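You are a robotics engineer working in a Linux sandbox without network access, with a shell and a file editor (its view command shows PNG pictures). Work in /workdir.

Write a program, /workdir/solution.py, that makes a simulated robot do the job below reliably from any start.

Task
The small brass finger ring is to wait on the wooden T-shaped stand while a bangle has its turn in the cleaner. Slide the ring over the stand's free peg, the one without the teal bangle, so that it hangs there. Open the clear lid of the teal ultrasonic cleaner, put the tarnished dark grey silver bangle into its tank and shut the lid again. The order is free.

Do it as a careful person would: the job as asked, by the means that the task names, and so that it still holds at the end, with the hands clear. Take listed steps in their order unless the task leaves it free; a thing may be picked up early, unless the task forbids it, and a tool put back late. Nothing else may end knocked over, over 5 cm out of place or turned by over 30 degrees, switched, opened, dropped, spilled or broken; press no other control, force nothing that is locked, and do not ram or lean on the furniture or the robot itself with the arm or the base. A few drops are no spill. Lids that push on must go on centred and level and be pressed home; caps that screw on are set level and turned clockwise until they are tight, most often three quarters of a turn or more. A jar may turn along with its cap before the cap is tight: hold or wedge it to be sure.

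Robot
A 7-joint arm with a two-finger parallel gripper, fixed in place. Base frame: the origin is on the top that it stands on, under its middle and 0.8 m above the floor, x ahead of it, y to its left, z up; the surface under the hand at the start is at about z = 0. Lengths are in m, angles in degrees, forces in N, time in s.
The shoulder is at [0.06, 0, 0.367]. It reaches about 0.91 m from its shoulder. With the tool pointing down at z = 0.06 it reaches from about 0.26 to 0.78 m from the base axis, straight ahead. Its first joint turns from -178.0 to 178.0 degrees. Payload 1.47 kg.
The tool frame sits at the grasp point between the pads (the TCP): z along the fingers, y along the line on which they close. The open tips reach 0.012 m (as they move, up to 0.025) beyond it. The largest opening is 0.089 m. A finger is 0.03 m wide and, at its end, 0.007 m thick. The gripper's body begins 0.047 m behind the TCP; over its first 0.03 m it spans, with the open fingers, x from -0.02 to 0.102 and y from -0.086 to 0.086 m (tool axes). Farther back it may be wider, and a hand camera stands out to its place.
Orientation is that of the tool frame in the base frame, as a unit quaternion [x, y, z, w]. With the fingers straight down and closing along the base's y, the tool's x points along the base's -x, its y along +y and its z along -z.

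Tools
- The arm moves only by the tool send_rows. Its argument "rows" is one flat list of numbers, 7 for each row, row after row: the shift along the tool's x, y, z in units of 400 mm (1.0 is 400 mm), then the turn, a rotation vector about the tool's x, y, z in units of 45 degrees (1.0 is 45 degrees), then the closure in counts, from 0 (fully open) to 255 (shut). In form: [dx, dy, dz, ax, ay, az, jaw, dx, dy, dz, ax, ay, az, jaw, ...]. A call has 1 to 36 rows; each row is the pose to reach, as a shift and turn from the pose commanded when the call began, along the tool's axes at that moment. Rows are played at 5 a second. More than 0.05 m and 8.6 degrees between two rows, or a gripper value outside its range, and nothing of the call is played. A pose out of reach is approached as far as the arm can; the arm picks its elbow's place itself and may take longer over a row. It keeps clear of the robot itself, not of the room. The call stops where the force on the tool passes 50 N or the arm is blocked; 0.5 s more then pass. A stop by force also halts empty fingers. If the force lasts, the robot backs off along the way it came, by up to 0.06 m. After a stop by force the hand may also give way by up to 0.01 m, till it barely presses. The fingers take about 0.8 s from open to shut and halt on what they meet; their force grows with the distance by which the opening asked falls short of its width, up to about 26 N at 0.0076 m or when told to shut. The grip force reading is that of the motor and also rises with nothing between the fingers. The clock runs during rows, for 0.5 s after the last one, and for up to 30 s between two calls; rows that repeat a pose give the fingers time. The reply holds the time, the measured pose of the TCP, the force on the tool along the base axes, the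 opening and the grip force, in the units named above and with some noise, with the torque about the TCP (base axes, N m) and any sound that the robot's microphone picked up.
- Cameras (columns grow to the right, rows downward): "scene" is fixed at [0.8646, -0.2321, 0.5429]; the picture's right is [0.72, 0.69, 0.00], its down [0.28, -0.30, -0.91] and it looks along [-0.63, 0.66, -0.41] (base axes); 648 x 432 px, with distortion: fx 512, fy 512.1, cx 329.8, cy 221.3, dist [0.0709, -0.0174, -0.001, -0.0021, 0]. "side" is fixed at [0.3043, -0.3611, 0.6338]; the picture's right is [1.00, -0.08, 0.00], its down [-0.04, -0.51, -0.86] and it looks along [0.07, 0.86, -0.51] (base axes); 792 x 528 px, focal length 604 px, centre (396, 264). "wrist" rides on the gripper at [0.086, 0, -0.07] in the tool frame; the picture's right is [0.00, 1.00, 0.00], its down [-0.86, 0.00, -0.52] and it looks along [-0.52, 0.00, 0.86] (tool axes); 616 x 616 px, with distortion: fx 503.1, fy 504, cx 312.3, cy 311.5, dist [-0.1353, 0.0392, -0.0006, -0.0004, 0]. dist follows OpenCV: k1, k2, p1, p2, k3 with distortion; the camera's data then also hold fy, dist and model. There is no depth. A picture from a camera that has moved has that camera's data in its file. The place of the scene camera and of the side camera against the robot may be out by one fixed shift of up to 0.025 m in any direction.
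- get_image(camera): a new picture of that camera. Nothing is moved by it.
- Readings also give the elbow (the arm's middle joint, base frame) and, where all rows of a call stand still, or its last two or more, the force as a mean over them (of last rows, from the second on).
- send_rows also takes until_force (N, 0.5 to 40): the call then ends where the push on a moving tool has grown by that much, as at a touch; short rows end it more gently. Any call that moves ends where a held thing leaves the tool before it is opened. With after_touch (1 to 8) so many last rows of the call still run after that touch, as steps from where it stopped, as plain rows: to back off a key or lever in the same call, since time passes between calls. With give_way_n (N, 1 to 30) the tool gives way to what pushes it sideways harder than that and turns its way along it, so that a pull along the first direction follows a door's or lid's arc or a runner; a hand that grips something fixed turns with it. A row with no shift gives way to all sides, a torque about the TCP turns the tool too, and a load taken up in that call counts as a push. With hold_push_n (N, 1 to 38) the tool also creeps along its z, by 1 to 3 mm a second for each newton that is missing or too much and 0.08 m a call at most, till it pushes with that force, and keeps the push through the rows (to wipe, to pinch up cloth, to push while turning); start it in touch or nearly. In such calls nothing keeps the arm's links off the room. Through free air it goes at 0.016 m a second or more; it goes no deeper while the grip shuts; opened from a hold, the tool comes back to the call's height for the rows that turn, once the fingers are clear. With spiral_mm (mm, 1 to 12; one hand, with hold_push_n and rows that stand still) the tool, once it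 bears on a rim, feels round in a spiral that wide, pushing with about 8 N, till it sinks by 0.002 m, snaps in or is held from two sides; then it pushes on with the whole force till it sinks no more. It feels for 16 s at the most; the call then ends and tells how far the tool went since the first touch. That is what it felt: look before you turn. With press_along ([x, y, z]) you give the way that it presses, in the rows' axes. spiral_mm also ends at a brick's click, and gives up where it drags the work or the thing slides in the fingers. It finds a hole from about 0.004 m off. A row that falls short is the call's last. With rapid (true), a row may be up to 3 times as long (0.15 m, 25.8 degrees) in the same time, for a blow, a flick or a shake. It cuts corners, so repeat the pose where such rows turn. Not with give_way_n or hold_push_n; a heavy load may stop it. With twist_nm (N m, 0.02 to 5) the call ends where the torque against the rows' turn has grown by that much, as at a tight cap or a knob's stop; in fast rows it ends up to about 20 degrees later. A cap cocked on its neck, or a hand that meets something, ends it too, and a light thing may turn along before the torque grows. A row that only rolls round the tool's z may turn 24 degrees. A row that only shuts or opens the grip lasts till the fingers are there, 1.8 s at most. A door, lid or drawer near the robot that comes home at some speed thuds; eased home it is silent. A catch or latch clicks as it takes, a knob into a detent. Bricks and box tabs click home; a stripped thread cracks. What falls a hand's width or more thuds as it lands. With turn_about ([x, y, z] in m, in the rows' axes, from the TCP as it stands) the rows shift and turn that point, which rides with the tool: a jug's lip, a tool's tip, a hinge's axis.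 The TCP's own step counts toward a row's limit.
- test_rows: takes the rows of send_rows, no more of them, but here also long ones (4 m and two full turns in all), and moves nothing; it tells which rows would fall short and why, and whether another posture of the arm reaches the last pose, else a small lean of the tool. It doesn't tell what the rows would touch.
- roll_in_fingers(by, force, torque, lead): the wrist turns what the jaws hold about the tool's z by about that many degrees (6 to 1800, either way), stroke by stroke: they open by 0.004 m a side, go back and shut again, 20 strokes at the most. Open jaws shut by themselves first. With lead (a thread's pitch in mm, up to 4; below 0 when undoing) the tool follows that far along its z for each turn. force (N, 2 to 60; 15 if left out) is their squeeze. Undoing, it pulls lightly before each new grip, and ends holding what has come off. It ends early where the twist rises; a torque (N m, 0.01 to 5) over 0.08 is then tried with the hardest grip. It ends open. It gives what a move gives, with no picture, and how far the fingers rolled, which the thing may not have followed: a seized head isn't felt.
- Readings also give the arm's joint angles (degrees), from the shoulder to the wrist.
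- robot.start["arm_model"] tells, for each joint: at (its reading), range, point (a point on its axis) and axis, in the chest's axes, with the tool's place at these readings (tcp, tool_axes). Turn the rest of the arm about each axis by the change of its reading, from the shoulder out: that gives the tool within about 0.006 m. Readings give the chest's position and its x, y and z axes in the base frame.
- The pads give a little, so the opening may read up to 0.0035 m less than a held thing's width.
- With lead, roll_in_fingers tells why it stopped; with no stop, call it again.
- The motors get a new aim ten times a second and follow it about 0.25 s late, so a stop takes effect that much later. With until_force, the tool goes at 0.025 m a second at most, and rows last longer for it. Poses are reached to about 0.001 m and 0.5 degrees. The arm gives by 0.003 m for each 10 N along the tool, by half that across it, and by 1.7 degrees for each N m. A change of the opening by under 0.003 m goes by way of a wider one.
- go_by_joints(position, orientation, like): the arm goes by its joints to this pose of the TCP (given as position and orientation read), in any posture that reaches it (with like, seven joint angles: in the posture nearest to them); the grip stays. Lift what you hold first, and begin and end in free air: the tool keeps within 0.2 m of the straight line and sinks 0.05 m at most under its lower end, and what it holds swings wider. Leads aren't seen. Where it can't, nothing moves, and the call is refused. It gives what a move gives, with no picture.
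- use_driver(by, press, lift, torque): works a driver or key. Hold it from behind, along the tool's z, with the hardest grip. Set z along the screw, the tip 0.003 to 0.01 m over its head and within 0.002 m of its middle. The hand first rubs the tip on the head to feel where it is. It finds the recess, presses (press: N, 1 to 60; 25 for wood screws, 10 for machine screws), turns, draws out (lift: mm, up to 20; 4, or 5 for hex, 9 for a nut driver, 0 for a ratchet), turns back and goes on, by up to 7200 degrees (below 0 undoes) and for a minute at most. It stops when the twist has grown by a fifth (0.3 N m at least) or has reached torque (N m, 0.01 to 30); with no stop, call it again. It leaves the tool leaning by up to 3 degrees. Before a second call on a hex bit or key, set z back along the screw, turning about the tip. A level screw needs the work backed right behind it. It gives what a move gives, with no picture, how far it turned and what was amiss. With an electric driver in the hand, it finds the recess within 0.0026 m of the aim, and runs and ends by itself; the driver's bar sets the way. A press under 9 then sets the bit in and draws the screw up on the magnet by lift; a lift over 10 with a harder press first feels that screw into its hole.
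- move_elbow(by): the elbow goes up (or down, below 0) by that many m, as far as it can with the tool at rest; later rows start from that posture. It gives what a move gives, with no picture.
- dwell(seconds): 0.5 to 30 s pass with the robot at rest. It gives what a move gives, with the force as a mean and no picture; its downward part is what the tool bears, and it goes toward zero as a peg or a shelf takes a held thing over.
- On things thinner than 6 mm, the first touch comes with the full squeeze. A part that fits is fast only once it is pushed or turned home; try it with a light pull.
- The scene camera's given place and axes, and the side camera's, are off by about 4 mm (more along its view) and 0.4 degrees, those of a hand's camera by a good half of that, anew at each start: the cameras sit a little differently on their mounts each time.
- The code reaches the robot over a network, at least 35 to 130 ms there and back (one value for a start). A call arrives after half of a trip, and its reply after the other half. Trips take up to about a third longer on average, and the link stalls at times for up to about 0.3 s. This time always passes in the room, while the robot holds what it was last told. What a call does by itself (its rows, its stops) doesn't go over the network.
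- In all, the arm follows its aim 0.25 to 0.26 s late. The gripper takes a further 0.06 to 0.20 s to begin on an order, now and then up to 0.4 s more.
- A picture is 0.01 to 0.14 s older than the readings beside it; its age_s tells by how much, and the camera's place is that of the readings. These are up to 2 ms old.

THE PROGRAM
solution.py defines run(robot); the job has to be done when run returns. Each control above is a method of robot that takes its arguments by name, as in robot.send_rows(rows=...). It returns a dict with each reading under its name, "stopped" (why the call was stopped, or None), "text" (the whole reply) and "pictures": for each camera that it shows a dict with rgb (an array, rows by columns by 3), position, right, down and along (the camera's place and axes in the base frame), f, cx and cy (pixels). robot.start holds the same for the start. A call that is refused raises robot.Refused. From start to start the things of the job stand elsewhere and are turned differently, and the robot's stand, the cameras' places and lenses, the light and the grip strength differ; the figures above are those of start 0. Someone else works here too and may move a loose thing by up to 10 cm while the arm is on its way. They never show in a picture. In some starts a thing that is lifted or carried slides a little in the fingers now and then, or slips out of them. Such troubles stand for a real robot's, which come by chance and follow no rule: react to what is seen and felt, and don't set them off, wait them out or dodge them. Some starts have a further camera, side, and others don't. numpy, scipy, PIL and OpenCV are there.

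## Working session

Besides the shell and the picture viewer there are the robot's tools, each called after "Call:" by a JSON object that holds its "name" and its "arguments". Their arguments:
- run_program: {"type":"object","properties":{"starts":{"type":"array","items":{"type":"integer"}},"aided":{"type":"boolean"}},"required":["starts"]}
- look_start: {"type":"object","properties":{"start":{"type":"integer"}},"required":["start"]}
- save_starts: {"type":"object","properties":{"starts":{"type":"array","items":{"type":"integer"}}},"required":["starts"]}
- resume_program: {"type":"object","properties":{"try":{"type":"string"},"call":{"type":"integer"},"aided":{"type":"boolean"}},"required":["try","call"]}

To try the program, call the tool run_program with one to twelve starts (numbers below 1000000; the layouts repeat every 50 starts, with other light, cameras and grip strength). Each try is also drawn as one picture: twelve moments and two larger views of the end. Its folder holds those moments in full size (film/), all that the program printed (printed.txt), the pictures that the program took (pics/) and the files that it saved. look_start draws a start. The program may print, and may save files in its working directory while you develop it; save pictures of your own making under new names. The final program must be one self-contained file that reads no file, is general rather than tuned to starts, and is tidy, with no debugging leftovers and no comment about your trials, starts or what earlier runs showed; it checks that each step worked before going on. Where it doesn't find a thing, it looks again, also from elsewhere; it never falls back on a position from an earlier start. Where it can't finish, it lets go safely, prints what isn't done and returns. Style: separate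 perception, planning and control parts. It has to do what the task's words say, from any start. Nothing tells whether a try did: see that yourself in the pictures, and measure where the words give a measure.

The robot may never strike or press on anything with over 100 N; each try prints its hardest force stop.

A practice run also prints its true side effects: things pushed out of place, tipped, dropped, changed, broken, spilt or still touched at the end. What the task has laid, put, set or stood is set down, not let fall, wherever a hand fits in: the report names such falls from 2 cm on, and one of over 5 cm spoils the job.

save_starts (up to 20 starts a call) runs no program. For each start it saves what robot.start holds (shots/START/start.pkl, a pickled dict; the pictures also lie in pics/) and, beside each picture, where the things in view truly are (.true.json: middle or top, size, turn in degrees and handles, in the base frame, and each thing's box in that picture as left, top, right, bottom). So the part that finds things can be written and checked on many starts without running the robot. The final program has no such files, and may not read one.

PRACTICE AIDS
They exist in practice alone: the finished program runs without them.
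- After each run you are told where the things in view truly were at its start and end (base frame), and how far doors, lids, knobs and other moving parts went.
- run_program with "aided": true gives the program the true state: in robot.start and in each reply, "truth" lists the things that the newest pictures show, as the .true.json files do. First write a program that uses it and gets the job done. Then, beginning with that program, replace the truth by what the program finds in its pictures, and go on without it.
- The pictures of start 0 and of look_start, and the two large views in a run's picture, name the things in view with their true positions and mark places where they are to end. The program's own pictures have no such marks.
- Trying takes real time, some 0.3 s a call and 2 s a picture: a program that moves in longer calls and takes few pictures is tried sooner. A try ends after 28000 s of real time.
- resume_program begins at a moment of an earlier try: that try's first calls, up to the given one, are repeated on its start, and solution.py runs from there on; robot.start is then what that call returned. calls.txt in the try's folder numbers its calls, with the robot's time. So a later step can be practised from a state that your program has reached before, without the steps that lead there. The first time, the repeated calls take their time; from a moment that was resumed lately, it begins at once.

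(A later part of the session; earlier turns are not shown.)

```bash
cd /workdir; ls; wc -l src/*.py; cat dev/build.sh dev/final.sh; cat dev/scn.txt; ls runs | tail -20
```

```text
__pycache__
dev
pics
runs
shots
solution.py
src
src_v1
src_v2
src_v3
src_v4
src_v5
src_v6
src_v7
start0
tab.py
v
  116 src/0_geometry.py
  162 src/1_models.py
  422 src/2_perception.py
  474 src/3_planning.py
   96 src/4_control.py
  492 src/5_task.py
 1762 total
#!/bin/bash
# dev build: sources + logging wrapper
cd /workdir
cat src/[0-5]_*.py > solution.py
cat >> solution.py <<'P'


def fmt(P): return f"{np.round(P[:3,3]*1000,1)} {np.round(Rotation.from_matrix(P[:3,:3]).as_euler('xyz',degrees=True),1)}"
np.set_printoptions(suppress=True, linewidth=200)
P
[ -n "$1" ] && cat "$1" >> solution.py
cat dev/hook.py >> solution.py
python -m py_compile solution.py
#!/bin/bash
# clean build: sources without the development prints
cd /workdir
cat src/[0-5]_*.py | grep -v '# DEV$' > ${1:-solution.py}
python -m py_compile ${1:-solution.py}
{3:('cleaner',-102,-10,0),8:('stand',10,-30,100),11:('stand',52,-70,222),12:('cleaner',-104,-20,0),13:('stand',-5,-25,100),14:('stand',30,-30,110)}
036_start60
037_start11
037_start12
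037_start13
037_start14
037_start3
037_start8
038_start11
038_start12
038_start13
038_start14
038_start3
038_start8
039_start0
040_start11
040_start12
040_start13
040_start14
040_start3
040_start8
```

```bash
cd /workdir; cat src/5_task.py
```

```text
# ---------------------------------------------------------------------------------- task

Step = collections.namedtuple('Step', 'hoop action check name')


class Job:
    """The steps of the job. A step raises Trouble where it cannot go on."""

    def __init__(self, robot):
        self.robot, self.arm, self.world = robot, Arm(robot), World()
        self.kinematics = Kinematics(robot.start)
        self.mount = inverse(self.arm.pose) @ camera_pose(robot.start['pictures']['wrist'])
        self.planner = Planner(self.kinematics, self.world, self.mount)
        self.held = None
        self.failed_grasps = []
        self.overviews, self.views = [], collections.deque(maxlen=20)

    # Getting about and looking

    def look(self):
        picture = self.arm.picture()
        self.views.append(View(picture, self.arm.pose, self.mount, self.arm.gap))
        return self.views[-1]

    def get_clear(self, opening=WIDE_OPEN):
        """Leaves any tight place, rises above everything low on the bench and narrows the fingers to an opening."""
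        arm = self.arm
        arm.back_out()
        if lowest(arm.aim, arm.span) < TRAVEL_HEIGHT - 0.02:
            rise = drawn_back if arm.aim[2, 2] < -0.45 else at_height
            arm.move(rise(arm.aim, arm.span, TRAVEL_HEIGHT), step=0.03)
        if opening < arm.opening:
            arm.grip(opening)

    def travel(self, options):
        """Goes to the first of the (pose, posture) options that has a clear route which the robot accepts."""
        for stride, (pose, posture) in itertools.product((60, 100, 35), options):
            route = self.planner.route(self.arm.posture, posture, self.arm.span, stride)
            if route is None:
                continue
            print('    travel', fmt(pose), posture.round(), 'legs', len(route))  # DEV
            try:
                for via in route[:-1]:
                    self.arm.swing(self.kinematics.tool_pose(via), via)
                return self.arm.swing(pose, posture)
            except self.robot.Refused:
                continue
        raise Trouble('there is no clear way to where the hand has to go')

    def go_to(self, *choices):
        """Goes to the best of some (pose, penalty) choices."""
        self.get_clear()
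        self.travel(self.planner.ranked(choices, self.arm.posture, self.arm.span))

    def go_above(self, pose, gap):
        """Goes, with the fingers ending at a gap, to where the hand can come down along the tool to a pose."""
        self.get_clear(gap)
        postures = self.planner.descent(pose, gap) or []
        self.travel([(drawn_back(pose, gap, TRAVEL_HEIGHT), posture) for posture in postures[1:]])
        self.arm.grip(gap)

    def look_from(self, *choices):
        """The view from the best of some (pose, penalty) choices, with the fingers opened out of the camera's way."""
        self.get_clear()
        self.travel(self.planner.ranked(choices, self.arm.posture, WIDE_OPEN))
        if self.held is None and self.arm.opening < WIDE_OPEN:
            self.arm.grip(WIDE_OPEN)
        return self.look()

    def look_at(self, target, distance, direction=(0, 0, 1), unlike=None):
        return self.look_from(*self.planner.viewpoints(target, distance, direction, unlike))

    def survey(self):
        """Yields one high view of the bench after another."""
        return filter(None, (self.guarded(self.look_from, (pose, 0))
                             for pose in self.planner.survey_poses(self.arm.pose)))

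    def calibrate(self):
        """Finds how the camera sits on the hand."""
        for _ in self.survey():
            mount, support = calibrate_mount(self.views.pop(), self.mount)
            print('mount', fmt(inverse(self.mount) @ mount), support)  # DEV
            if support > 0.55:
                self.mount = self.planner.mount = mount
                return
        raise Trouble('the fingers do not show in the hand camera')

    def find_fixtures(self):
        """Looks over the bench until cleaner and stand are found, noting hoops on the way."""
        views = []
        for view in self.survey():
            views.append(view)
            for hoop, sightings in self.world.sightings.items():
                sightings.extend(hoops_on_table(view, hoop, view.pose[:2, 3], 0.45))
            if len(views) > 1:
                cleaner, stand = find_cleaner(views), find_stand(views)
                if cleaner is not None and stand is not None:
                    self.world.cleaner, self.world.stand, self.overviews = cleaner, stand, views
                    return
        raise Trouble('the cleaner or the stand is not in sight')

    def look_at_cleaner(self, slant=0.3):
        """A near view of the cleaner, by which its pose is brought up to date."""
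        for _ in range(2):
            cleaner = self.world.cleaner
            view = self.look_at(apply(cleaner, [0, -0.1 * slant, 0.1]), 0.24, cleaner[:3, :3] @ [0, -slant, 1])
            fit = refit_cleaner([view], cleaner)
            print('  cleaner', fmt(fit.pose), 'support %.2f' % fit.support, fit.count)  # DEV
            if fit.support > 0.55:
                self.world.cleaner = fit.pose
                return view
            self.find_fixtures()
        raise Trouble('the cleaner does not show clearly')

    def look_at_stand(self):
        """A view of both pegs from the front, by which the stand's pose is brought up to date."""
        for _ in range(2):
            view = self.look_from(*[(at_stand(self.world.stand @ turn('z', yaw), 0, -0.13, 0.26, roll=-90), abs(yaw))
                                    for yaw in (0, -15, 15, -30, 30)])
            fit = refit_stand([view], self.world.stand)
            print('  stand', fmt(fit.pose), 'support %.2f' % fit.support, fit.count)  # DEV
            if fit.support > 0.55:
                self.world.stand, self.world.free_peg = fit.pose, free_peg(view, fit.pose)
                return view
            self.find_fixtures()
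        raise Trouble('the stand does not show clearly')

    # Taking and setting down

    def leads(self, hoop):
        """Where to look for a hoop: where it was seen, where high views show it, and round about."""
        sightings = self.world.sightings[hoop][:3]
        yield from sightings
        for view in self.survey():
            yield from hoops_on_table(view, hoop, view.pose[:2, 3], 0.45)
        for last in sightings[:1]:
            yield from (shift(*0.15 * spoke) @ last for spoke in circle(6))

    def inspect(self, hoop, lead):
        """Two near views of a spot from different sides, and the hoop's place if they show it."""
        above = self.look_at(lead[:3, 3], 0.3)
        spot = next(iter(hoops_lying(above, hoop, lead[:3, 3], self.world)), lead)[:3, 3]
        aside = self.look_at(spot, 0.3, self.world.cleaner[:3, :3] @ [0, -0.5, 1], unlike=above)
        return [above, aside], place_of([above, aside], hoop, spot, self.world)

    def locate(self, hoop):
        """The hoop's place, confirmed from close by, and the free space round it."""
        for lead in self.leads(hoop):
            views, place = self.guarded(self.inspect, hoop, lead) or (None, None)
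            if place is not None:
                self.world.sightings[hoop] = [place]
                return place, FreeSpace(views, hoop, place)
        raise Trouble(f'the {hoop.name} is not in sight')

    def grasp(self, hoop, place, grasp):
        """Comes down on the hoop, looking again on the way, closes on it and lifts it a little."""
        arm = self.arm
        self.go_above(tool_at(place, grasp), grasp.opening)
        arm.mark()
        for back in (0.05, 0.01):
            if arm.feel(tool_at(place, grasp) @ shift(z=-back), force=5):
                raise Trouble(f'the hand met something above the {hoop.name}')
            place = place_again(self.look(), hoop, place)
        pose = tool_at(place, grasp)
        arm.trim(pose @ shift(z=-0.01))
        growth = fingertip(grasp.width) - fingertip(grasp.opening)
        arm.feel(pose @ shift(z=growth + 0.004), force=3, step=0.002)
        print('    touch', (1000 * (inverse(pose) @ arm.pose)[:3, 3]).round(1), 'growth %.4f' % growth)  # DEV
        if (arm.pose - pose @ shift(z=growth))[2, 3] > 0.0026:
            raise Trouble(f'the fingertips landed on something beside the {hoop.name}')
        if growth > 0.0015:
            arm.move(arm.pose @ shift(z=0.0012 - growth))
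        arm.grip(max(grasp.width - SQUEEZE, 0))
        print('    gripped', arm.gap, arm.squeeze, (1000 * (inverse(pose) @ arm.pose)[:3, 3]).round(1))  # DEV
        if not self.holds(grasp, slack=0.0017):
            arm.grip(grasp.opening)
            raise Trouble(f'the fingers missed the {hoop.name}')
        self.held = hoop, grasp._replace(hold=shift(z=-(inverse(pose) @ arm.pose)[2, 3]) @ grasp.hold)
        arm.move(drawn_back(pose, grasp.width, CARRY_HEIGHT), step=0.01)
        arm.trail.clear()
        self.check_hold()

    def holds(self, grasp, slack=0.003):
        return abs(self.arm.gap - grasp.width) < slack and self.arm.squeeze > 3

    def check_hold(self):
        """Notes a hoop that has left the fingers as lying under them."""
        if self.held is not None and not self.holds(self.held[1]):
            hoop, self.held = self.held[0], None
            self.world.sightings[hoop] = [shift(*apply(self.arm.pose, [0, 0, 0.04])[:2])]
            raise Trouble(f'the {hoop.name} slipped out of the fingers')

    def carry_beneath(self, pose):
        """Takes a hoop that is held low to beneath a pose, if a way over bare table is known; tells whether it is."""
        arm, (hoop, grasp) = self.arm, self.held
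        low = lowest(arm.aim, grasp.width) < TRAVEL_HEIGHT - 0.03
        space = FreeSpace([*self.overviews, *self.views], hoop, self.world.sightings[hoop][0])
        path = low and self.planner.low_path(arm.aim, arm.posture, pose, hoop, grasp, space)
        if path:
            arm.move(*path, step=0.04)
        return bool(path)

    def lower_and_release(self):
        """Goes straight down until the held hoop or the fingertips rest on something, and opens the fingers."""
        arm, (hoop, grasp) = self.arm, self.held
        arm.back_out()
        arm.mark()
        arm.feel(at_height(arm.aim, grasp.width, -0.008), force=3)
        arm.grip(grasp.opening)
        self.held = None
        self.world.sightings[hoop] = [shift(*(arm.pose @ grasp.hold)[:3, 3])]

    def lay_down(self):
        """Sets the held hoop down on a bare place that is easy to reach.

        A leaning hold is too unsure for a high way round: with no low way, the hoop is set down on the spot.
        """
        arm, (hoop, grasp) = self.arm, self.held
        arm.back_out()
        spots = self.planner.handy_spots(hoop, grasp, arm.aim, FreeSpace([*self.overviews, *self.views]))
        if not any(map(self.carry_beneath, spots)) and grasp.lean == 0:
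            self.go_to(*[(at_height(pose, grasp.width, TRAVEL_HEIGHT), rank) for rank, pose in enumerate(spots)])
            arm.move(at_height(arm.aim, grasp.width, CARRY_HEIGHT))
        self.lower_and_release()

    def drag_out(self, hoop, place, pose, slide):
        """Sets a fingertip into a hoop that is hard to grasp, and draws it towards the open."""
        arm = self.arm
        self.go_above(pose, 0)
        arm.mark()
        if arm.feel(pose @ shift(z=-0.012), force=4):
            raise Trouble(f'the hand met something above the {hoop.name}')
        arm.trim(pose @ shift(z=-0.012))
        arm.feel(shift(z=0.003) @ pose, shift(z=-0.004) @ pose, force=2, step=0.002)
        print('    drag touch', (1000 * (arm.pose - pose)[:3, 3]).round(1))  # DEV
        arm.trail.append(shift(z=0.006) @ arm.pose @ shift(z=-0.012))
        arm.feel(shift(*slide) @ arm.pose, force=8)
        arm.move(shift(z=0.01) @ arm.pose, step=0.004)
        self.world.sightings[hoop] = [shift(*slide) @ place]

    def pick(self, hoop, goal):
        """Ends with the hoop held level across its middle, and gives where it lay. An awkward one is first moved."""
        for attempt in range(9):
            place, space = self.locate(hoop)
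            grasp = self.planner.grasp(hoop, place, goal, space, self.failed_grasps)
            unsure = grasp is None or (hoop is RING and grasp.lean and attempt < 6 and self.planner.is_cramped(place))
            drag = unsure and self.planner.drag(hoop, place, space)
            if drag:
                self.drag_out(hoop, place, *drag)
                continue
            if grasp is None:
                raise Trouble(f'the {hoop.name} lies where the hand cannot get at it')
            try:
                self.grasp(hoop, place, grasp)
            finally:
                if self.held is None:
                    self.failed_grasps.append((place, grasp))
            if grasp.square:
                return place
            self.lay_down()
        raise Trouble(f'the {hoop.name} cannot be taken level')

    def fetch(self, hoop, goal):
        """Takes the hoop to beneath a place or, where it cannot be carried low, to above it."""
        for first in (True, False):
            place = self.pick(hoop, goal)
            pose = goal @ inverse(self.held[1].hold)
            if self.carry_beneath(pose):
                return
            if not (first and self.planner.is_cramped(place)):
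                break
            self.lay_down()  # in the open, the hand can take it the way round that suits the goal
        self.go_to((at_height(pose, self.held[1].width, TRAVEL_HEIGHT), 0))

    # The lid

    def swing_lid(self, end):
        """Cages the lid's tab between the fingers and leads it to an angle."""
        arm, world = self.arm, self.world
        swing, start = self.planner.lid_swing(), world.lid
        self.get_clear(swing.OPENING)
        self.go_to((swing.clear_of(start), 0))
        arm.grip(swing.OPENING)
        arm.mark()
        arm.move(swing.at(start, 0.04))
        arm.trim(swing.at(start, 0.04))
        arm.mark()
        if arm.feel(swing.at(start), force=6):
            raise Trouble('the fingers met something beside the tab')
        arm.trim(swing.at(start))
        arm.grip(swing.CAGE)
        try:
            arm.move(*swing.arc(start, end))
            if end > start:
                arm.grip(0)
                if arm.gap < 0.002:
                    raise Trouble('the tab has not come along')
        finally:
            world.lid = swing.angle_of(arm.pose)
            print('    lid at %.1f' % world.lid, arm.posture, (1000 * (arm.pose - arm.aim)[:3, 3]).round(1))  # DEV
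            arm.trail = [swing.clear_of(world.lid), swing.at(world.lid, 0.04)]
            arm.grip(swing.OPENING)

    def open_lid(self):
        self.look_at_cleaner()
        self.swing_lid(LID_OPEN)

    def shut_lid(self):
        self.swing_lid(0)

    def lid_is_shut(self):
        shut = lid_is_shut(self.look_at_cleaner(), self.world.cleaner)
        if shut:
            self.world.lid = 0.0
        return shut

    def lid_is_open(self):
        return not self.lid_is_shut() and self.world.lid > LID_OPEN - 6

    # The bangle

    def load_bangle(self):
        """Takes the bangle over the front rim and sets it on the tank's floor."""
        arm, cleaner = self.arm, self.world.cleaner
        floor, before = TANK_FLOOR + BANGLE.wire, at_cleaner(cleaner, 0, -0.145, OVER_RIM)
        self.fetch(BANGLE, before)
        *way, on_floor = [at_cleaner(cleaner, 0, y, z) @ inverse(self.held[1].hold)
                          for y, z in ((-0.12, OVER_RIM), (0, OVER_RIM), (0, floor + 0.015), (0, floor))]
        arm.move(*way, step=0.03)
        arm.feel(shift(z=-0.008) @ on_floor, force=4)
        print('    tank touch %.4f' % (arm.pose - on_floor)[2, 3])  # DEV
        self.check_hold()
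        if (arm.pose - on_floor)[2, 3] > 0.012:
            raise Trouble('the bangle did not reach the floor of the tank')
        arm.grip(0.076)
        self.held = None

    def tip_bangle_over(self, top):
        """Pushes the top of a bangle that leans out of the tank inwards, so that it lies down."""
        height = RIM + 0.0015 + fingertip(0)
        start, end = [at_cleaner(self.world.cleaner, top[0], top[1] + step, height) for step in (-0.025, 0.025)]
        self.go_above(start, 0)
        self.arm.feel(start, end, force=5)

    def bangle_is_loaded(self):
        """Whether the bangle shows in the tank and out of the lid's way, if need be after tipping it over."""
        for _ in range(3):
            top = bangle_in_tank(self.look_at_cleaner(slant=0), self.world.cleaner)
            if top is None or top[2] < RIM + 0.001:
                return top is not None
            self.tip_bangle_over(top)
        return False

    # The ring

    def take_ring_deeply(self):
        """Takes the ring and rests it on the tank's rim, for a deeper hold than the table allows."""
        arm, cleaner = self.arm, self.world.cleaner
        side = np.sign(apply(inverse(cleaner), self.world.stand[:3, 3])[0])
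        x, y, z = RIM_SPOT + [0, 0, RING.wire]
        before, *way, rest = [at_cleaner(cleaner, side * (x + out), y - ahead, height) for out, ahead, height in
                              ((0.075, 0.028, OVER_RIM), (0.04, 0.005, OVER_RIM), (0, 0, OVER_RIM - 0.004), (0, 0, z))]
        self.fetch(RING, before)
        grasp = self.held[1]
        *way, resting = [pose @ inverse(grasp.hold) for pose in (*way, rest)]
        self.guarded(arm.move, *way, shift(z=0.0015) @ resting, step=0.025)
        if separation(arm.pose, resting)[0] > 0.008:
            raise Trouble('the ring has not got to the rim')
        arm.feel(shift(z=-0.004 * self.holds(grasp)) @ resting, force=2, step=0.003)
        print('    rim touch', (1000 * (arm.pose - resting)[:3, 3]).round(1), arm.gap, arm.squeeze)  # DEV
        arm.grip(RING.width + 0.004)
        arm.feel(*[rest @ shift(z=depth - fingertip(RING.width)) for depth in (0, DEEP_HOLD)], force=4)
        arm.grip(RING.width - SQUEEZE)
        self.held = RING, grasp._replace(hold=shift(*apply(inverse(arm.pose), rest[:3, 3])))
        arm.move(at_height(arm.aim, RING.width, OVER_RIM), step=0.01)
        self.check_hold()

    def thread_ring(self, front):
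        """Leads the held ring along the free peg; tells whether it then shows round the peg."""
        arm, world, peg = self.arm, self.world, self.world.free_peg
        near = self.look()
        fit, hold = refit_stand([front, near], world.stand), self.ring_in_hand(near)
        print('  stand', fmt(fit.pose), 'tip', (apply(fit.pose, PEG[2] + [peg, 0, 0]) * 1000).round(1), 'support %.2f' % fit.support, fit.count)  # DEV
        if fit.support < 0.55:
            raise Trouble('the stand is no longer where it was seen')
        world.stand = fit.pose
        for y, z in THREADING:
            pose = at_stand(world.stand, peg, y, z) @ shift(*-hold)
            arm.mark()
            arm.move(pose, step=max(0.003, separation(arm.aim, pose)[0] / 4))
            arm.trim(pose, 0.0015)
        view = self.look()
        fit = refit_stand([view], world.stand)
        x, y, z = apply(inverse(fit.pose) @ view.tool, self.ring_in_hand(view)) - [peg, 0, PEG[0, 2]]
        print('  ring on peg', (np.array([x, y, z]) * 1000).round(1), 'support %.2f' % fit.support, fit.count)  # DEV
        return fit.support > 0.4 and np.hypot(x, z) < RING.radius - RING.wire and y > PEG[1, 1]

    def ring_in_hand(self, view):
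        """The middle of the held ring in the tool frame."""
        self.check_hold()
        hold = held_pose(view, RING, self.held[1].hold)
        if hold is None:
            raise Trouble('the ring does not show between the fingers')
        return hold[:3, 3]

    def hang_ring(self):
        """Takes the ring to the free peg and lets go of it once it shows round the peg."""
        arm, world = self.arm, self.world
        front = self.look_at_stand()
        self.take_ring_deeply()
        before = at_stand(world.stand, world.free_peg, -0.085, 0.228) @ inverse(self.held[1].hold)
        if self.planner.is_straight(arm.aim, before, arm.posture, arm.span):
            arm.move(before)
        else:
            self.go_to((before, 0))
        for _ in range(3):
            if self.guarded(self.thread_ring, front):
                arm.grip(RING.width + 0.008)
                self.held = None
                return
            arm.back_out()
            self.check_hold()
            if self.held is None:
                break
        raise Trouble('the ring has not gone over the peg')

    def ring_hangs(self):
        return ring_on_peg(self.look_at_stand(), self.world.stand, self.world.free_peg)

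    # The whole job

    def guarded(self, action, *arguments, **options):
        """Gives an action's result, or False after reporting its trouble."""
        try:
            return action(*arguments, **options)
        except (Trouble, self.robot.Refused, np.linalg.LinAlgError, cv2.error) as trouble:
            print(f'{action.__name__}: {trouble}')
            return False

    def empty_hand(self):
        """Sets down whatever is still in the fingers; tells whether they are empty."""
        for way in (self.lay_down, self.lay_down, self.lower_and_release):
            self.guarded(self.check_hold)
            if self.held is not None:
                self.guarded(way)
        return self.held is None

    def achieve(self, action, check, tries):
        """Repeats an action, each time from an empty hand, until its check confirms the result."""
        print('==', action.__name__)  # DEV
        for _ in range(tries):
            if self.empty_hand():
                self.guarded(action)
            if self.empty_hand() and self.guarded(check):
                return True
        return False

    def get_bearings(self):
        self.calibrate()
        self.find_fixtures()

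    def knows_bench(self):
        return self.world.cleaner is not None

    def place_hoops(self, steps):
        """Opens the lid, does the steps for the hoops and shuts the lid; gives the steps that failed."""
        if self.achieve(self.open_lid, self.lid_is_open, 3):
            steps = [step for step in steps if not self.achieve(step.action, step.check, 8)]
        if self.world.lid != 0:
            self.achieve(self.shut_lid, self.lid_is_shut, 3)
        return steps

    def perform(self):
        """Does the job and gives the names of what is left undone."""
        steps = [Step(RING, self.hang_ring, self.ring_hangs, 'hanging the ring on the stand'),
                 Step(BANGLE, self.load_bangle, self.bangle_is_loaded, 'putting the bangle into the tank')]
        if self.achieve(self.get_bearings, self.knows_bench, 2):
            steps = self.place_hoops(steps)
            for step in steps:  # with the lid shut, the hand gets at more places: move the hoop into the open
                self.guarded(self.pick, step.hoop, self.arm.aim)
                self.empty_hand()
            if steps:
                steps = self.place_hoops(steps)
        self.guarded(self.get_clear)
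        return [step.name for step in steps] + (['shutting the lid'] if self.world.lid != 0 else [])


def run(robot):
    undone = Job(robot).perform()
    print('Not done: ' + ', '.join(undone) if undone else 'The job is done.')
```

```bash
cd /workdir; cp -r src src_v8; dev/build.sh; dev/final.sh /tmp/clean.py; python dev/lint.py /tmp/clean.py; cat dev/hook.py; cat src/3_planning.py
```

```text
unused def run


# ---- development wrapper: logs every call and reply
import pickle as _pickle, traceback as _tb
class _Proxy:
    def __init__(s, robot):
        s._r = robot; s.start = robot.start; s.Refused = robot.Refused; s.calls = []
    def __getattr__(s, name):
        def call(**kw):
            try: out = getattr(s._r, name)(**kw)
            except s._r.Refused as e:
                s.calls.append((name, kw, ('refused', str(e)))); print('   [refused]', name, str(e)[:200]); raise
            keep = dict(out)
            keep['pictures'] = {c: dict(p, rgb=cv2.imencode('.png', p['rgb'])[1]) for c, p in out.get('pictures', {}).items()}
            s.calls.append((name, kw, keep))
            if out.get('stopped') and 'as much as was asked' not in out['stopped']: print('   [stop]', len(s.calls), name, out['stopped'][:150])
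            return out
        return call
_run = run
def run(robot):
    p = _Proxy(robot)
    try: _run(p)
    except Exception: print(_tb.format_exc()[-700:])
    _pickle.dump(dict(start=robot.start, calls=p.calls), open('log.pkl', 'wb'))
import builtins as _b, io as _io, time as _time
_f = open('dev.txt', 'w')
def print(*a):
    s = _io.StringIO(); _b.print(*a, file=s); s = s.getvalue()
    _f.write(s); _f.flush()
    if not s.startswith((' ', '==', 'mount', 'cleaner ', 'stand ')): _b.print(s, end='')


# ------------------------------------------------------------------------------ planning

TRAVEL_HEIGHT = 0.14
CARRY_HEIGHT = 0.035
SQUEEZE = 0.004
DEEP_HOLD = 0.014
OVER_RIM = 0.107
# The way of the ring's middle along a peg, as y and z on the stand.
THREADING = [(-0.046, 0.2215), (-0.0375, 0.218), (-0.0292, 0.213), (-0.014, 0.212), (-0.014, 0.2095)]


class Kinematics:
    """The arm's joint chain. Postures are seven joint angles in degrees."""

    EASY = np.array([0, 20, 0, 110, 0, 50, 0.])
    STIFFNESS = np.array([0, 0.2, 2, 0.2, 0.3, 0.05, 0.05])
    MARGINS = np.array([[30, 20, 30, 45, 30, 100, 30], [30, 20, 30, 10, 30, 20, 30]])

    def __init__(self, start):
        model = start['arm_model']
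        chest = rigid(start['chest position'], np.transpose(start['chest axes']))
        self.known = np.array(model['at'])
        self.low, self.high = np.transpose(model['range'])
        self.points = apply(chest, model['point'])
        self.axes = unit(np.array(model['axis']) @ chest[:3, :3].T)
        self.tool = chest @ rigid(model['tcp'], np.transpose(model['tool_axes']))
        self.shoulder, elbow, wrist = self.points[[0, 3, 5]]
        sideways, self.hand_length = np.split(apply(inverse(self.tool), wrist), [2])
        self.span = sum(map(np.linalg.norm, (elbow - self.shoulder, wrist - elbow, sideways)))

    def chain(self, posture):
        """The joints' points and axes and the tool's pose."""
        moved, points, axes = np.eye(4), [], []
        for point, axis, angle in zip(self.points, self.axes, np.radians(posture - self.known)):
            points.append(apply(moved, point))
            axes.append(moved[:3, :3] @ axis)
            rotation = cv2.Rodrigues(axis * angle)[0]
            moved = moved @ rigid(point - rotation @ point, rotation)
        return np.array(points), np.array(axes), moved @ self.tool

    def tool_pose(self, posture):
        return self.chain(posture)[2]

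    def wrist_angle(self, pose):
        """About where the last joint stands in a pose that points down."""
        return wrap(heading(pose[:3, 3] - self.shoulder) - heading(pose[:, 0]))

    def _crowding(self, posture):
        return posture - np.clip(posture, self.low + self.MARGINS[0], self.high - self.MARGINS[1])

    def strain(self, posture):
        """How awkward a posture is: far from the easy one or near the joints' limits."""
        return (self.STIFFNESS @ (posture - self.EASY) ** 2 + 20 * np.sum(self._crowding(posture) ** 2)) / 1e4

    def refine(self, pose, posture):
        """The least strained posture near the given one that reaches the pose, or None."""
        for _ in range(40):
            points, axes, tool = self.chain(posture)
            error = np.r_[pose[:3, 3] - tool[:3, 3], 0.3 * cv2.Rodrigues(pose[:3, :3] @ tool[:3, :3].T)[0].ravel()]
            jacobian = np.c_[np.cross(axes, tool[:3, 3] - points), 0.3 * axes].T * np.radians(1)
            crowding = self._crowding(posture)
            pull = self.STIFFNESS * (posture - self.EASY) + 20 * crowding
            give = self.STIFFNESS + 20 * (crowding != 0) + 0.5
            weight = 1e9
            step = np.linalg.solve(weight * jacobian.T @ jacobian + np.diag(give), weight * jacobian.T @ error - pull)
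            posture = np.clip(posture + step / max(1, abs(step).max() / 20), self.low + 1, self.high - 1)
            if abs(step).max() < 0.5:
                break
        distance, angle = separation(self.tool_pose(posture), pose)
        return posture if distance < 0.003 and angle < 0.6 else None

    def follow(self, poses, posture):
        """The postures that lead on from one through some poses, or None."""
        postures = []
        for pose in poses:
            posture = None if posture is None else self.refine(pose, posture)
            postures.append(posture)
        return None if posture is None else postures

    def solve(self, pose):
        """The least strained posture that reaches the pose, or None."""
        if np.linalg.norm(pose[:3, 3] + pose[:3, 2] * self.hand_length - self.shoulder) > self.span - 0.006:
            return None
        bearing = heading(pose[:3, 3] - self.shoulder)
        found = []
        for forearm in (0, -70, 70):
            seed = self.EASY + [bearing, 0, 0, 0, forearm, 0, 0]
            roll = inverse(self.tool_pose(seed)) @ pose
            seed[6] = np.clip(heading([roll[0, 0] + roll[1, 1], roll[1, 0] - roll[0, 1]]), -160, 160)
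            found.append(self.refine(pose, seed))
        return min((posture for posture in found if posture is not None), key=self.strain, default=None)


class World:
    """What is known of the bench."""

    def __init__(self):
        self.cleaner = self.stand = self.free_peg = None
        self.lid = 0.0
        self.sightings = {RING: [], BANGLE: []}

    def distance(self, points):
        """Signed distance of points from the known obstacles."""
        if self.cleaner is None:
            return np.ones(points.shape[:-1])
        return np.min([cleaner_distance(apply(inverse(self.cleaner), points)),
                       lid_distance(apply(inverse(self.cleaner @ lid_turn(self.lid)), points)),
                       stand_distance(apply(inverse(self.stand), points), self.free_peg)], 0)


# hold: the hoop's pose in the tool frame; yaw: the tool's turn about the hoop's axis;
# square: whether the hoop is held level, across its middle.
Grasp = collections.namedtuple('Grasp', 'hold yaw lean opening width square')


def tool_at(place, grasp):
    """The tool's pose for a grasp on a hoop that lies at a place."""
    return place @ turn('z', grasp.yaw) @ DOWN @ inverse(grasp.hold)


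def grasps_on(hoop):
    """All grasps worth trying: across the hoop or on the bangle's wire, upright or leaning."""
    styles = [(0, hoop.width + (0.0085 if hoop is RING else 0.012), hoop.width)]
    if hoop is BANGLE:
        styles += [(side * hoop.radius, 0.018, 2 * hoop.wire) for side in (-1, 1)]
    for offset, opening, width in styles:
        tips = shift(z=fingertip(width))
        holds = [(0, tips @ shift(x)) for x in (0, 0.006, -0.006, 0.011, -0.011)]
        holds += [(side * lean, tips @ shift(-0.015 * side) @ turn('y', -side * lean) @ shift(0.0008 * side))
                  for lean in (8, 15, 22, 30, 40, 50, 58) for side in (1, -1)]
        for (lean, hold), yaw in itertools.product(holds, range(0, 360, 15)):
            yield Grasp(hold @ shift(0, offset, -hoop.wire), yaw, lean, opening, width, offset == 0 and lean == 0)


@functools.cache
def hooks_in(hoop):
    """Tool poses, over a hoop that lies on the xy plane, with a corner of the shut fingers set to draw it along x.

    The corner fits into the hoop. Each pose comes with a cost, which grows as its leading side overhangs the wire.
    """
    tip = lattice([-0.015, 0.015, -0.007, 0.007, fingertip(0) - 0.008, fingertip(0)], 0.0005)
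    hooks = []
    pitches = [side * pitch for pitch in (12, 22, 35, 48, 62) for side in (1, -1)]
    for yaw, roll, pitch in itertools.product(range(0, 360, 30), range(-48, 49, 12), pitches):
        pose = turn('z', yaw) @ turn('x', roll) @ turn('y', pitch) @ DOWN
        points = apply(pose, tip)
        x, y, z = points[points[:, 2] < points[:, 2].min() + 0.0025].T
        offset = np.array([hoop.radius - 0.004 - x.max(), -y.mean(), -z.min()])
        overhang = x.max() - x[z < z.min() + 0.0001].max()
        if np.hypot(x + offset[0], y + offset[1]).max() < hoop.radius and overhang < 0.004:
            hooks.append((abs(pose[2, 2] + 0.8) + 3000 * max(0, overhang - 0.002), shift(*offset) @ pose))
    return hooks


def lowest(pose, gap):
    """The height of the hand's lowest point."""
    return apply(pose, hand_points(gap))[:, 2].min()


def at_height(pose, gap, height):
    """The pose moved up or down until the hand's lowest point is at a height."""
    return shift(z=height - lowest(pose, gap)) @ pose


def drawn_back(pose, gap, height):
    """The pose drawn back along the tool, by 3 cm at least, until the hand's lowest point is at a height."""
    return pose @ shift(z=min(-0.03, (height - lowest(pose, gap)) / pose[2, 2]))


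def lid_turn(angle):
    """The lid's pose in the cleaner's frame at an opening angle."""
    return HINGE @ turn('x', -angle) @ inverse(HINGE)


class LidSwing:
    """Poses in which the fingers cage the lid's tab, in line with the lid."""

    OPENING, CAGE = 0.024, 0.012

    def __init__(self, cleaner, roll, lean):
        self.hinge, self.roll, self.lean = cleaner @ HINGE, roll, lean

    def at(self, angle, back=0.0):
        """The pose at a lid angle, drawn back from the tab by a distance."""
        lean = np.interp(angle, [20, 90], [0, self.lean])
        radius = np.interp(angle, [8, 24], [0.129, 0.118]) + 0.016 * abs(np.sin(np.radians(lean))) + back
        dip = np.interp(angle, [0, 30], [10, 0])
        return (self.hinge @ turn('x', -angle) @ shift(y=-radius) @ turn('x', -dip) @ turn('z', -lean)
                @ turn('x', -90) @ turn('z', self.roll) @ shift(z=-0.025))

    def clear_of(self, angle):
        """A pose in free air before the tab."""
        pose = self.at(angle, 0.06)
        return at_height(pose, self.OPENING, max(TRAVEL_HEIGHT, lowest(pose, self.OPENING)))

    def arc(self, start, end):
        return [self.at(angle) for angle in np.linspace(start, end, int(abs(end - start) / 2) + 2)]

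    def angle_of(self, tool):
        """The angle of a lid whose tab lies between the fingers."""
        _, y, z = apply(inverse(self.hinge) @ tool, [0, 0, 0.025])
        return heading([-y, z])


def at_stand(stand, x, y, z, roll=90):
    """A pose that faces the stand, pitched down so as to suit both a peg's shaft and its raised end."""
    return stand @ shift(x, y, z) @ turn('x', -110) @ turn('z', roll)


def at_cleaner(cleaner, x, y, z):
    """A pose that points down, with the camera away from the open lid."""
    return cleaner @ shift(x, y, z) @ turn('z', -90) @ DOWN


def cheapest_way(toll, start, end):
    """The cells of the cheapest way between two cells of a map of tolls."""
    toll = np.pad(toll[1:-1, 1:-1], 1, constant_values=np.inf)
    steps = [step for step in itertools.product((-1, 0, 1), repeat=2) if any(step)]
    cost = np.full(toll.shape, np.inf)
    cost[end] = 0
    for _ in range(2 * len(toll)):
        cost = np.min([cost] + [np.roll(cost, step, (0, 1)) + toll * np.hypot(*step) for step in steps], 0)
    way = [start]
    while way[-1] != end:
        onward = [tuple(np.add(way[-1], step)) for step in steps]
        totals = [cost[cell] + toll[way[-1]] * np.hypot(*step) for cell, step in zip(onward, steps)]
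        way.append(onward[np.argmin(totals)])
    return way


class Planner:
    """Chooses viewpoints, grasps and routes that the arm reaches and that keep clear."""

    CLUTTER_HEIGHT = 0.1

    def __init__(self, kinematics, world, mount):
        self.kinematics, self.world, self.mount = kinematics, world, mount

    def room(self, points):
        """The least distance of the points from the known obstacles."""
        return self.world.distance(points).min()

    def is_cramped(self, place):
        """Whether a place lies close to the cleaner or the stand."""
        return self.room(place[None, :3, 3]) < 0.06

    def doubt(self, points, space):
        """How many of the points may meet something unknown on the bench."""
        return space.doubts(points[points[:, 2] < self.CLUTTER_HEIGHT]).sum()

    def forearm_room(self, posture):
        joints = self.kinematics.chain(posture)[0]
        forearm = np.linspace(joints[3], joints[5], 8)[2:]
        return min(self.room(forearm), forearm[:, 2].min() - self.CLUTTER_HEIGHT) - 0.05

    def travel_room(self, posture, gap):
        """The room round hand and forearm, with everything low on the bench counted as taken."""
        hand = apply(self.kinematics.tool_pose(posture), hand_points(gap))
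        column = box_distance(hand - self.kinematics.shoulder, [-0.07, 0.07, -0.07, 0.07, -1, 0.07]).min()
        return min(self.room(hand), hand[:, 2].min() - self.CLUTTER_HEIGHT, column, self.forearm_room(posture))

    def route(self, start, end, gap, stride):
        """The postures to go through from one posture to another, at most a stride in degrees apart, or None."""
        def tucked(posture):
            bearing = heading(self.kinematics.tool_pose(posture)[:3, 3] - self.kinematics.shoulder)
            return np.array([bearing, -30, 0, 140, 0, 35, posture[6]])

        def raised(height, *postures):
            higher = [self.kinematics.refine(shift(z=height) @ self.kinematics.tool_pose(posture), posture)
                      for posture in postures]
            return [posture for posture in higher if posture is not None]

        def divided(path, step):
            return [posture for a, b in zip(path, path[1:])
                    for posture in np.linspace(a, b, int(abs(b - a).max() / step) + 2)[1:]]

        def is_clear(path):
            """Only near its ends may a path be as tight as they are."""
            growth = 0.001 * np.arange(len(path)) - 0.003
            needs = np.minimum(first + growth, last + growth[::-1]).clip(max=0.025)
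            return all(self.travel_room(posture, gap) >= need for posture, need in zip(path, needs))

        first, last = self.travel_room(start, gap), max(0.008, self.travel_room(end, gap))
        for vias in ([], raised(0.05, (start + end) / 2), raised(0.12, (start + end) / 2), raised(0.1, start, end),
                     [tucked(start)], [tucked(end)], [tucked(start), tucked(end)],
                     [*raised(0.1, start), tucked(start), tucked(end), *raised(0.1, end)]):
            if is_clear(divided([start, *vias, end], 5)):
                return divided([start, *vias, end], stride)
        return None

    def is_straight(self, start, end, posture, gap):
        """Whether the hand can go from one pose to another in a straight line."""
        poses = [blend(start, end, share) for share in np.linspace(0, 1, 9)[1:]]
        hand = np.vstack([apply(pose, hand_points(gap)) for pose in poses])
        print('    straight', self.room(hand))  # DEV
        return self.room(hand) > 0.006 and self.kinematics.follow(poses, posture) is not None

    def ranked(self, choices, posture, gap):
        """Of (pose, penalty) pairs, the clear and reachable (pose, posture) pairs, best first."""
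        rated = []
        for pose, penalty in sorted(choices, key=lambda choice: choice[1]):
            goal = self.kinematics.solve(pose) if len(rated) < 12 else None
            if goal is not None and self.travel_room(goal, gap) > 0.02:
                rated.append((penalty + self.kinematics.strain(goal) + abs(goal - posture).max() / 2000, pose, goal))
        return [entry[1:] for entry in sorted(rated, key=lambda entry: entry[0])]

    def camera_on(self, target, distance, yaw, pitch):
        """The tool's pose from which the camera sees a target, pitched from straight down towards yaw."""
        camera = shift(*target) @ turn('z', yaw) @ turn('y', -pitch) @ DOWN @ turn('z', 90) @ shift(z=-distance)
        return camera @ inverse(self.mount)

    def survey_poses(self, tool):
        """High views all over the arm's reach, those nearest to the tool first."""
        own = heading(tool[:3, 3] - self.kinematics.shoulder)
        for bearing in sorted(range(-75, 76, 30), key=lambda bearing: abs(bearing - np.clip(own, -30, 30) - 1)):
            target = apply(shift(*self.kinematics.shoulder[:2]) @ turn('z', bearing), [0.5, 0, 0])
            yield self.camera_on(target, 0.53, bearing, 9)

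    def viewpoints(self, target, distance, direction, unlike=None):
        """Poses that show a target, with penalties for straying from a direction and for a blocked sight.

        Those that see it from much the same side as the view given as unlike are left out.
        """
        yaws = heading(np.subtract(target, self.kinematics.shoulder)) + np.arange(-135, 136, 45)
        for yaw, pitch, extra in itertools.product(yaws, (-35, -18, 0, 18, 35), (0, 0.08)):
            pose = self.camera_on(target, distance + extra, yaw, pitch)
            camera = pose @ self.mount
            if unlike is None or -camera[:3, 2] @ unit(unlike.pose[:3, 3] - target) < np.cos(np.radians(22)):
                blocked = self.room(np.linspace(target, camera[:3, 3], 30)[3:]) < 0.008
                yield pose, np.linalg.norm(camera[:3, 2] + unit(direction)) + 3 * extra + blocked

    def cheapest_reach(self, choices, space):
        """Of (cost, pose, gap, result) choices, the result of the best one that the hand can come down to, or None."""
        chosen, least = None, np.inf
        for cost, pose, gap, result in sorted(choices, key=lambda choice: choice[0]):
            hand = apply(pose, hand_points(gap))
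            if cost < least and self.room(hand[::8] + [0, 0, 0.006]) > 0.004:
                coming_down = [hand - back * pose[:3, 2] for back in (0.02, 0.05, 0.09)]
                room = self.room(np.vstack([hand + [0, 0, 0.006], *coming_down]))
                cost += self.doubt(hand, space) / 30 + 30 * max(0, 0.02 - room) if room > 0.004 else np.inf
                postures = cost < least and self.descent(pose, gap)
                if postures and cost + max(map(self.kinematics.strain, postures)) < least:
                    chosen, least = result, cost + max(map(self.kinematics.strain, postures))
        print('    reach', chosen[1:] if isinstance(chosen, Grasp) else chosen and (fmt(chosen[0]), chosen[1].round(3)), 'cost %.2f' % least)  # DEV
        return chosen

    def grasp(self, hoop, place, goal, space, failed):
        """The grasp that is least likely to disturb anything and needs little turning towards a goal pose, or None."""
        choices = []
        for grasp in grasps_on(hoop):
            pose = tool_at(place, grasp)
            cost = 50 * abs(grasp.hold[0, 3]) if grasp.square else 1.5 + abs(grasp.lean) / 20
            cost += abs(self.kinematics.wrist_angle(pose) - self.kinematics.wrist_angle(goal)) / 400
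            failures = sum(grasp.width == other.width and abs(wrap(2 * (grasp.yaw - other.yaw))) < 50
                           for spot, other in failed if separation(spot, place)[0] < 0.005)
            if failures < 2 and pose[2, 2] < -0.5 and lowest(pose, grasp.opening) > -0.003:
                choices.append((cost + failures, pose, grasp.opening, grasp))
        return self.cheapest_reach(choices, space)

    def strokes(self, hoop, place, space):
        """Ways to draw a hoop onto open, bare ground, the best first, each as a spot on its floor and a shift."""
        def rating(slide):
            patch = np.vstack([circle(24) * hoop.width * size for size in (0.3, 0.6, 0.9)]) + place[:3, 3] + slide
            patch = patch[self.world.distance(patch - [0, 0, 0.004]) > 0]
            doubt = space.doubts(patch).sum() / max(len(patch), 20)
            column = place[:3, 3] + slide + np.outer([0.03, 0.08, 0.14, 0.2], [0, 0, 1])
            crowding = -np.log(self.world.distance(column).clip(0.002)).sum()
            return doubt > 0.4, 10 * doubt + crowding + 30 * np.linalg.norm(column[0] - self.kinematics.shoulder)

        stand, wire = self.world.stand, apply(place, circle(16) * hoop.radius)
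        x, y, z = apply(inverse(stand), place[:3, 3])
        if abs(x) < 0.08 and (-0.062 if z > 0.005 else -0.051) < y < -0.034:  # on the foot's brink, or leaning on it
            return [(apply(stand, [x, -0.026, FOOT]), stand[:3, :3] @ [side, -0.04, 0]) for side in (0, -0.012, 0.012)]
        slides = [slide for slide in np.r_[circle(16) * 0.038, circle(16) * 0.02]
                  if self.room(np.linspace(wire, wire + slide, 4)[1:]) > -0.002]
        spot = np.r_[place[:2, 3], wire[:, 2].min() - hoop.wire]
        return [(spot, slide) for slide in sorted(slides, key=rating) if not rating(slide)[0]]

    def drag(self, hoop, place, space):
        """A pose in which the shut fingers hook the hoop, and the shift that draws it towards the open, or None."""
        for spot, slide in self.strokes(hoop, place, space)[:10]:
            floor = shift(*spot) @ turn('z', heading(slide))
            hooks = [(cost, floor @ pose) for cost, pose in hooks_in(hoop)]
            choices = [(cost, pose, 0, (pose, slide)) for cost, pose in hooks if lowest(pose, 0) > -0.003
                       and self.room(apply(pose, hand_points(0)[::4]) + slide + [0, 0, 0.008]) > 0.004]
            chosen = self.cheapest_reach(choices, space)
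            if chosen is not None:
                return chosen
        return None

    def descent(self, pose, gap):
        """The postures at the bottom and top of a descent along the tool to a pose, or None."""
        postures = self.kinematics.follow([pose, drawn_back(pose, gap, TRAVEL_HEIGHT)], self.kinematics.solve(pose))
        if postures and self.forearm_room(postures[0]) > 0 and self.travel_room(postures[1], gap) > 0.012:
            return postures
        return None

    def handy_spots(self, hoop, grasp, near, space):
        """Some poses of the tool for laying a held hoop on a bare place nearby that the arm reaches with ease."""
        patch = np.vstack([circle(32) * radius for radius in np.arange(0.005, hoop.width / 2 + 0.035, 0.006)])
        rated = []
        for step in lattice([-0.3, 0.3, -0.3, 0.3, 0, 0], 0.02):
            spot = shift(*(near[:2, 3] + step[:2]), hoop.wire)
            radius = np.linalg.norm(spot[:2, 3] - self.kinematics.shoulder[:2])
            cost = 20 * space.doubts(apply(spot, patch)).mean() + np.linalg.norm(step)
            cost += 10 * max(0, abs(radius - 0.48) - 0.15) + 30 * max(0, 0.08 - self.room(spot[None, :3, 3]))
            rated.append((cost, spot))
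        poses = []
        for _, spot in sorted(rated, key=lambda entry: entry[0])[:80]:
            pose = tool_at(spot, grasp._replace(yaw=heading(near[:, 1]) + 90))
            new = all(separation(pose, other)[0] > 0.05 for other in poses)
            if new and self.room(apply(pose, hand_points(grasp.opening))) > 0.015 and self.descent(pose, grasp.opening):
                poses.append(pose)
        return poses[:5]

    def low_way(self, start, end, load, space):
        """Spots on the table over which a load, given in the tool frame, gets best from one pose to another."""
        outline = np.vstack([apply(pose, load) - pose[:3, 3] * [1, 1, 0]
                             for pose in (start, blend(start, end, 0.5), end)])
        cell = 0.01
        grid = plane_grid(shift(*(start + end)[:2, 3] / 2), max(0.45, separation(start, end)[0] / 2 + 0.1), cell)
        toll = 1.0 + 100 * (abs(np.linalg.norm((grid - self.kinematics.shoulder)[..., :2], axis=-1) - 0.48) > 0.26)
        for height in (CARRY_HEIGHT, 0.06, 0.085):
            footprint, level = np.zeros((41, 41)), outline[abs(outline[:, 2] - height) < 0.0125, :2]
            columns, rows = np.clip(level / cell + 20.5, 0, 40).astype(int).T
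            footprint[rows, columns] = 1
            layer = grid + [0, 0, height]
            taken = 0.1 * space.doubts(layer) + 5.0 * (self.world.distance(layer) < 0.008)
            toll += cv2.filter2D(taken, -1, cv2.dilate(footprint, disc(3)))
        ends = [tuple(np.round((pose[:2, 3] - grid[0, 0, :2]) / cell).astype(int)[::-1]) for pose in (start, end)]
        return np.array([start[:2, 3], *[grid[index][:2] for index in cheapest_way(toll, *ends)[1:-1]], end[:2, 3]])

    def low_path(self, start, posture, end, hoop, grasp, space):
        """Poses that carry a hoop just above the table to beneath an end pose, or None."""
        end = at_height(end, grasp.width, CARRY_HEIGHT)
        load = np.r_[hand_points(grasp.width), apply(grasp.hold, circle(24) * hoop.width / 2)]
        way = self.low_way(start, end, load, space)
        spin = wrap(heading(end[:, 1]) - heading(start[:, 1]))
        needed = min(0.006, self.room(apply(start, load)) - 0.001)
        for height, detour, turning in itertools.product(
                (CARRY_HEIGHT, 0.06), (0, -360 * np.sign(spin)), ((0.1, 0.9), (0, 0.5), (0.5, 1))):
            shares = np.linspace(0, 1, int(max(len(way) / 3, abs(spin + detour) / 20)) + 2)[1:]
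            path = []
            for share, turned in zip(shares, ramp(shares, *turning)):
                pose = turn('z', detour * turned) @ blend(start, end, turned)
                pose[:2, 3] = way[round(share * (len(way) - 1))]
                path.append(at_height(pose, grasp.width, height))
            swept = np.vstack([apply(blend(a, b, share), load)
                               for a, b in zip([start] + path, path) for share in (0.33, 0.67, 1)])
            print('      low', height, detour, turning, len(path), 'room %.3f' % self.room(swept), 'doubt', self.doubt(swept, space))  # DEV
            if self.room(swept) > needed and self.doubt(swept, space) < 150 and self.kinematics.follow(path, posture):
                return path
        return None

    def lid_swing(self):
        """The way of holding the tab that is easiest on the arm over the lid's whole travel."""
        rated = []
        for roll, lean in itertools.product((0, 180), (0, 15, -15, 25, -25)):
            swing = LidSwing(self.world.cleaner, roll, lean)
            poses = [swing.at(angle) for angle in np.linspace(0, LID_OPEN, 8)]
            poses.append(swing.clear_of(max(LID_OPEN + 1, self.world.lid)))
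            postures = self.kinematics.follow(poses, self.kinematics.solve(poses[0]))
            if postures and self.ranked([(poses[-1], 0)], postures[-1], swing.OPENING):
                hand = np.vstack([apply(pose, hand_points(swing.OPENING)) for pose in poses])
                room = stand_distance(apply(inverse(self.world.stand), hand), self.world.free_peg).min()
                strain = np.mean([self.kinematics.strain(posture) for posture in postures])
                if room > 0.01:
                    rated.append((strain + abs(lean) / 1000 + 10 * max(0, 0.04 - room), swing))
        if not rated:
            raise Trouble('the arm cannot follow the lid')
        print('    swings', [(s.roll, s.lean, float(round(c, 3))) for c, s in rated])  # DEV
        return min(rated, key=lambda entry: entry[0])[1]
```

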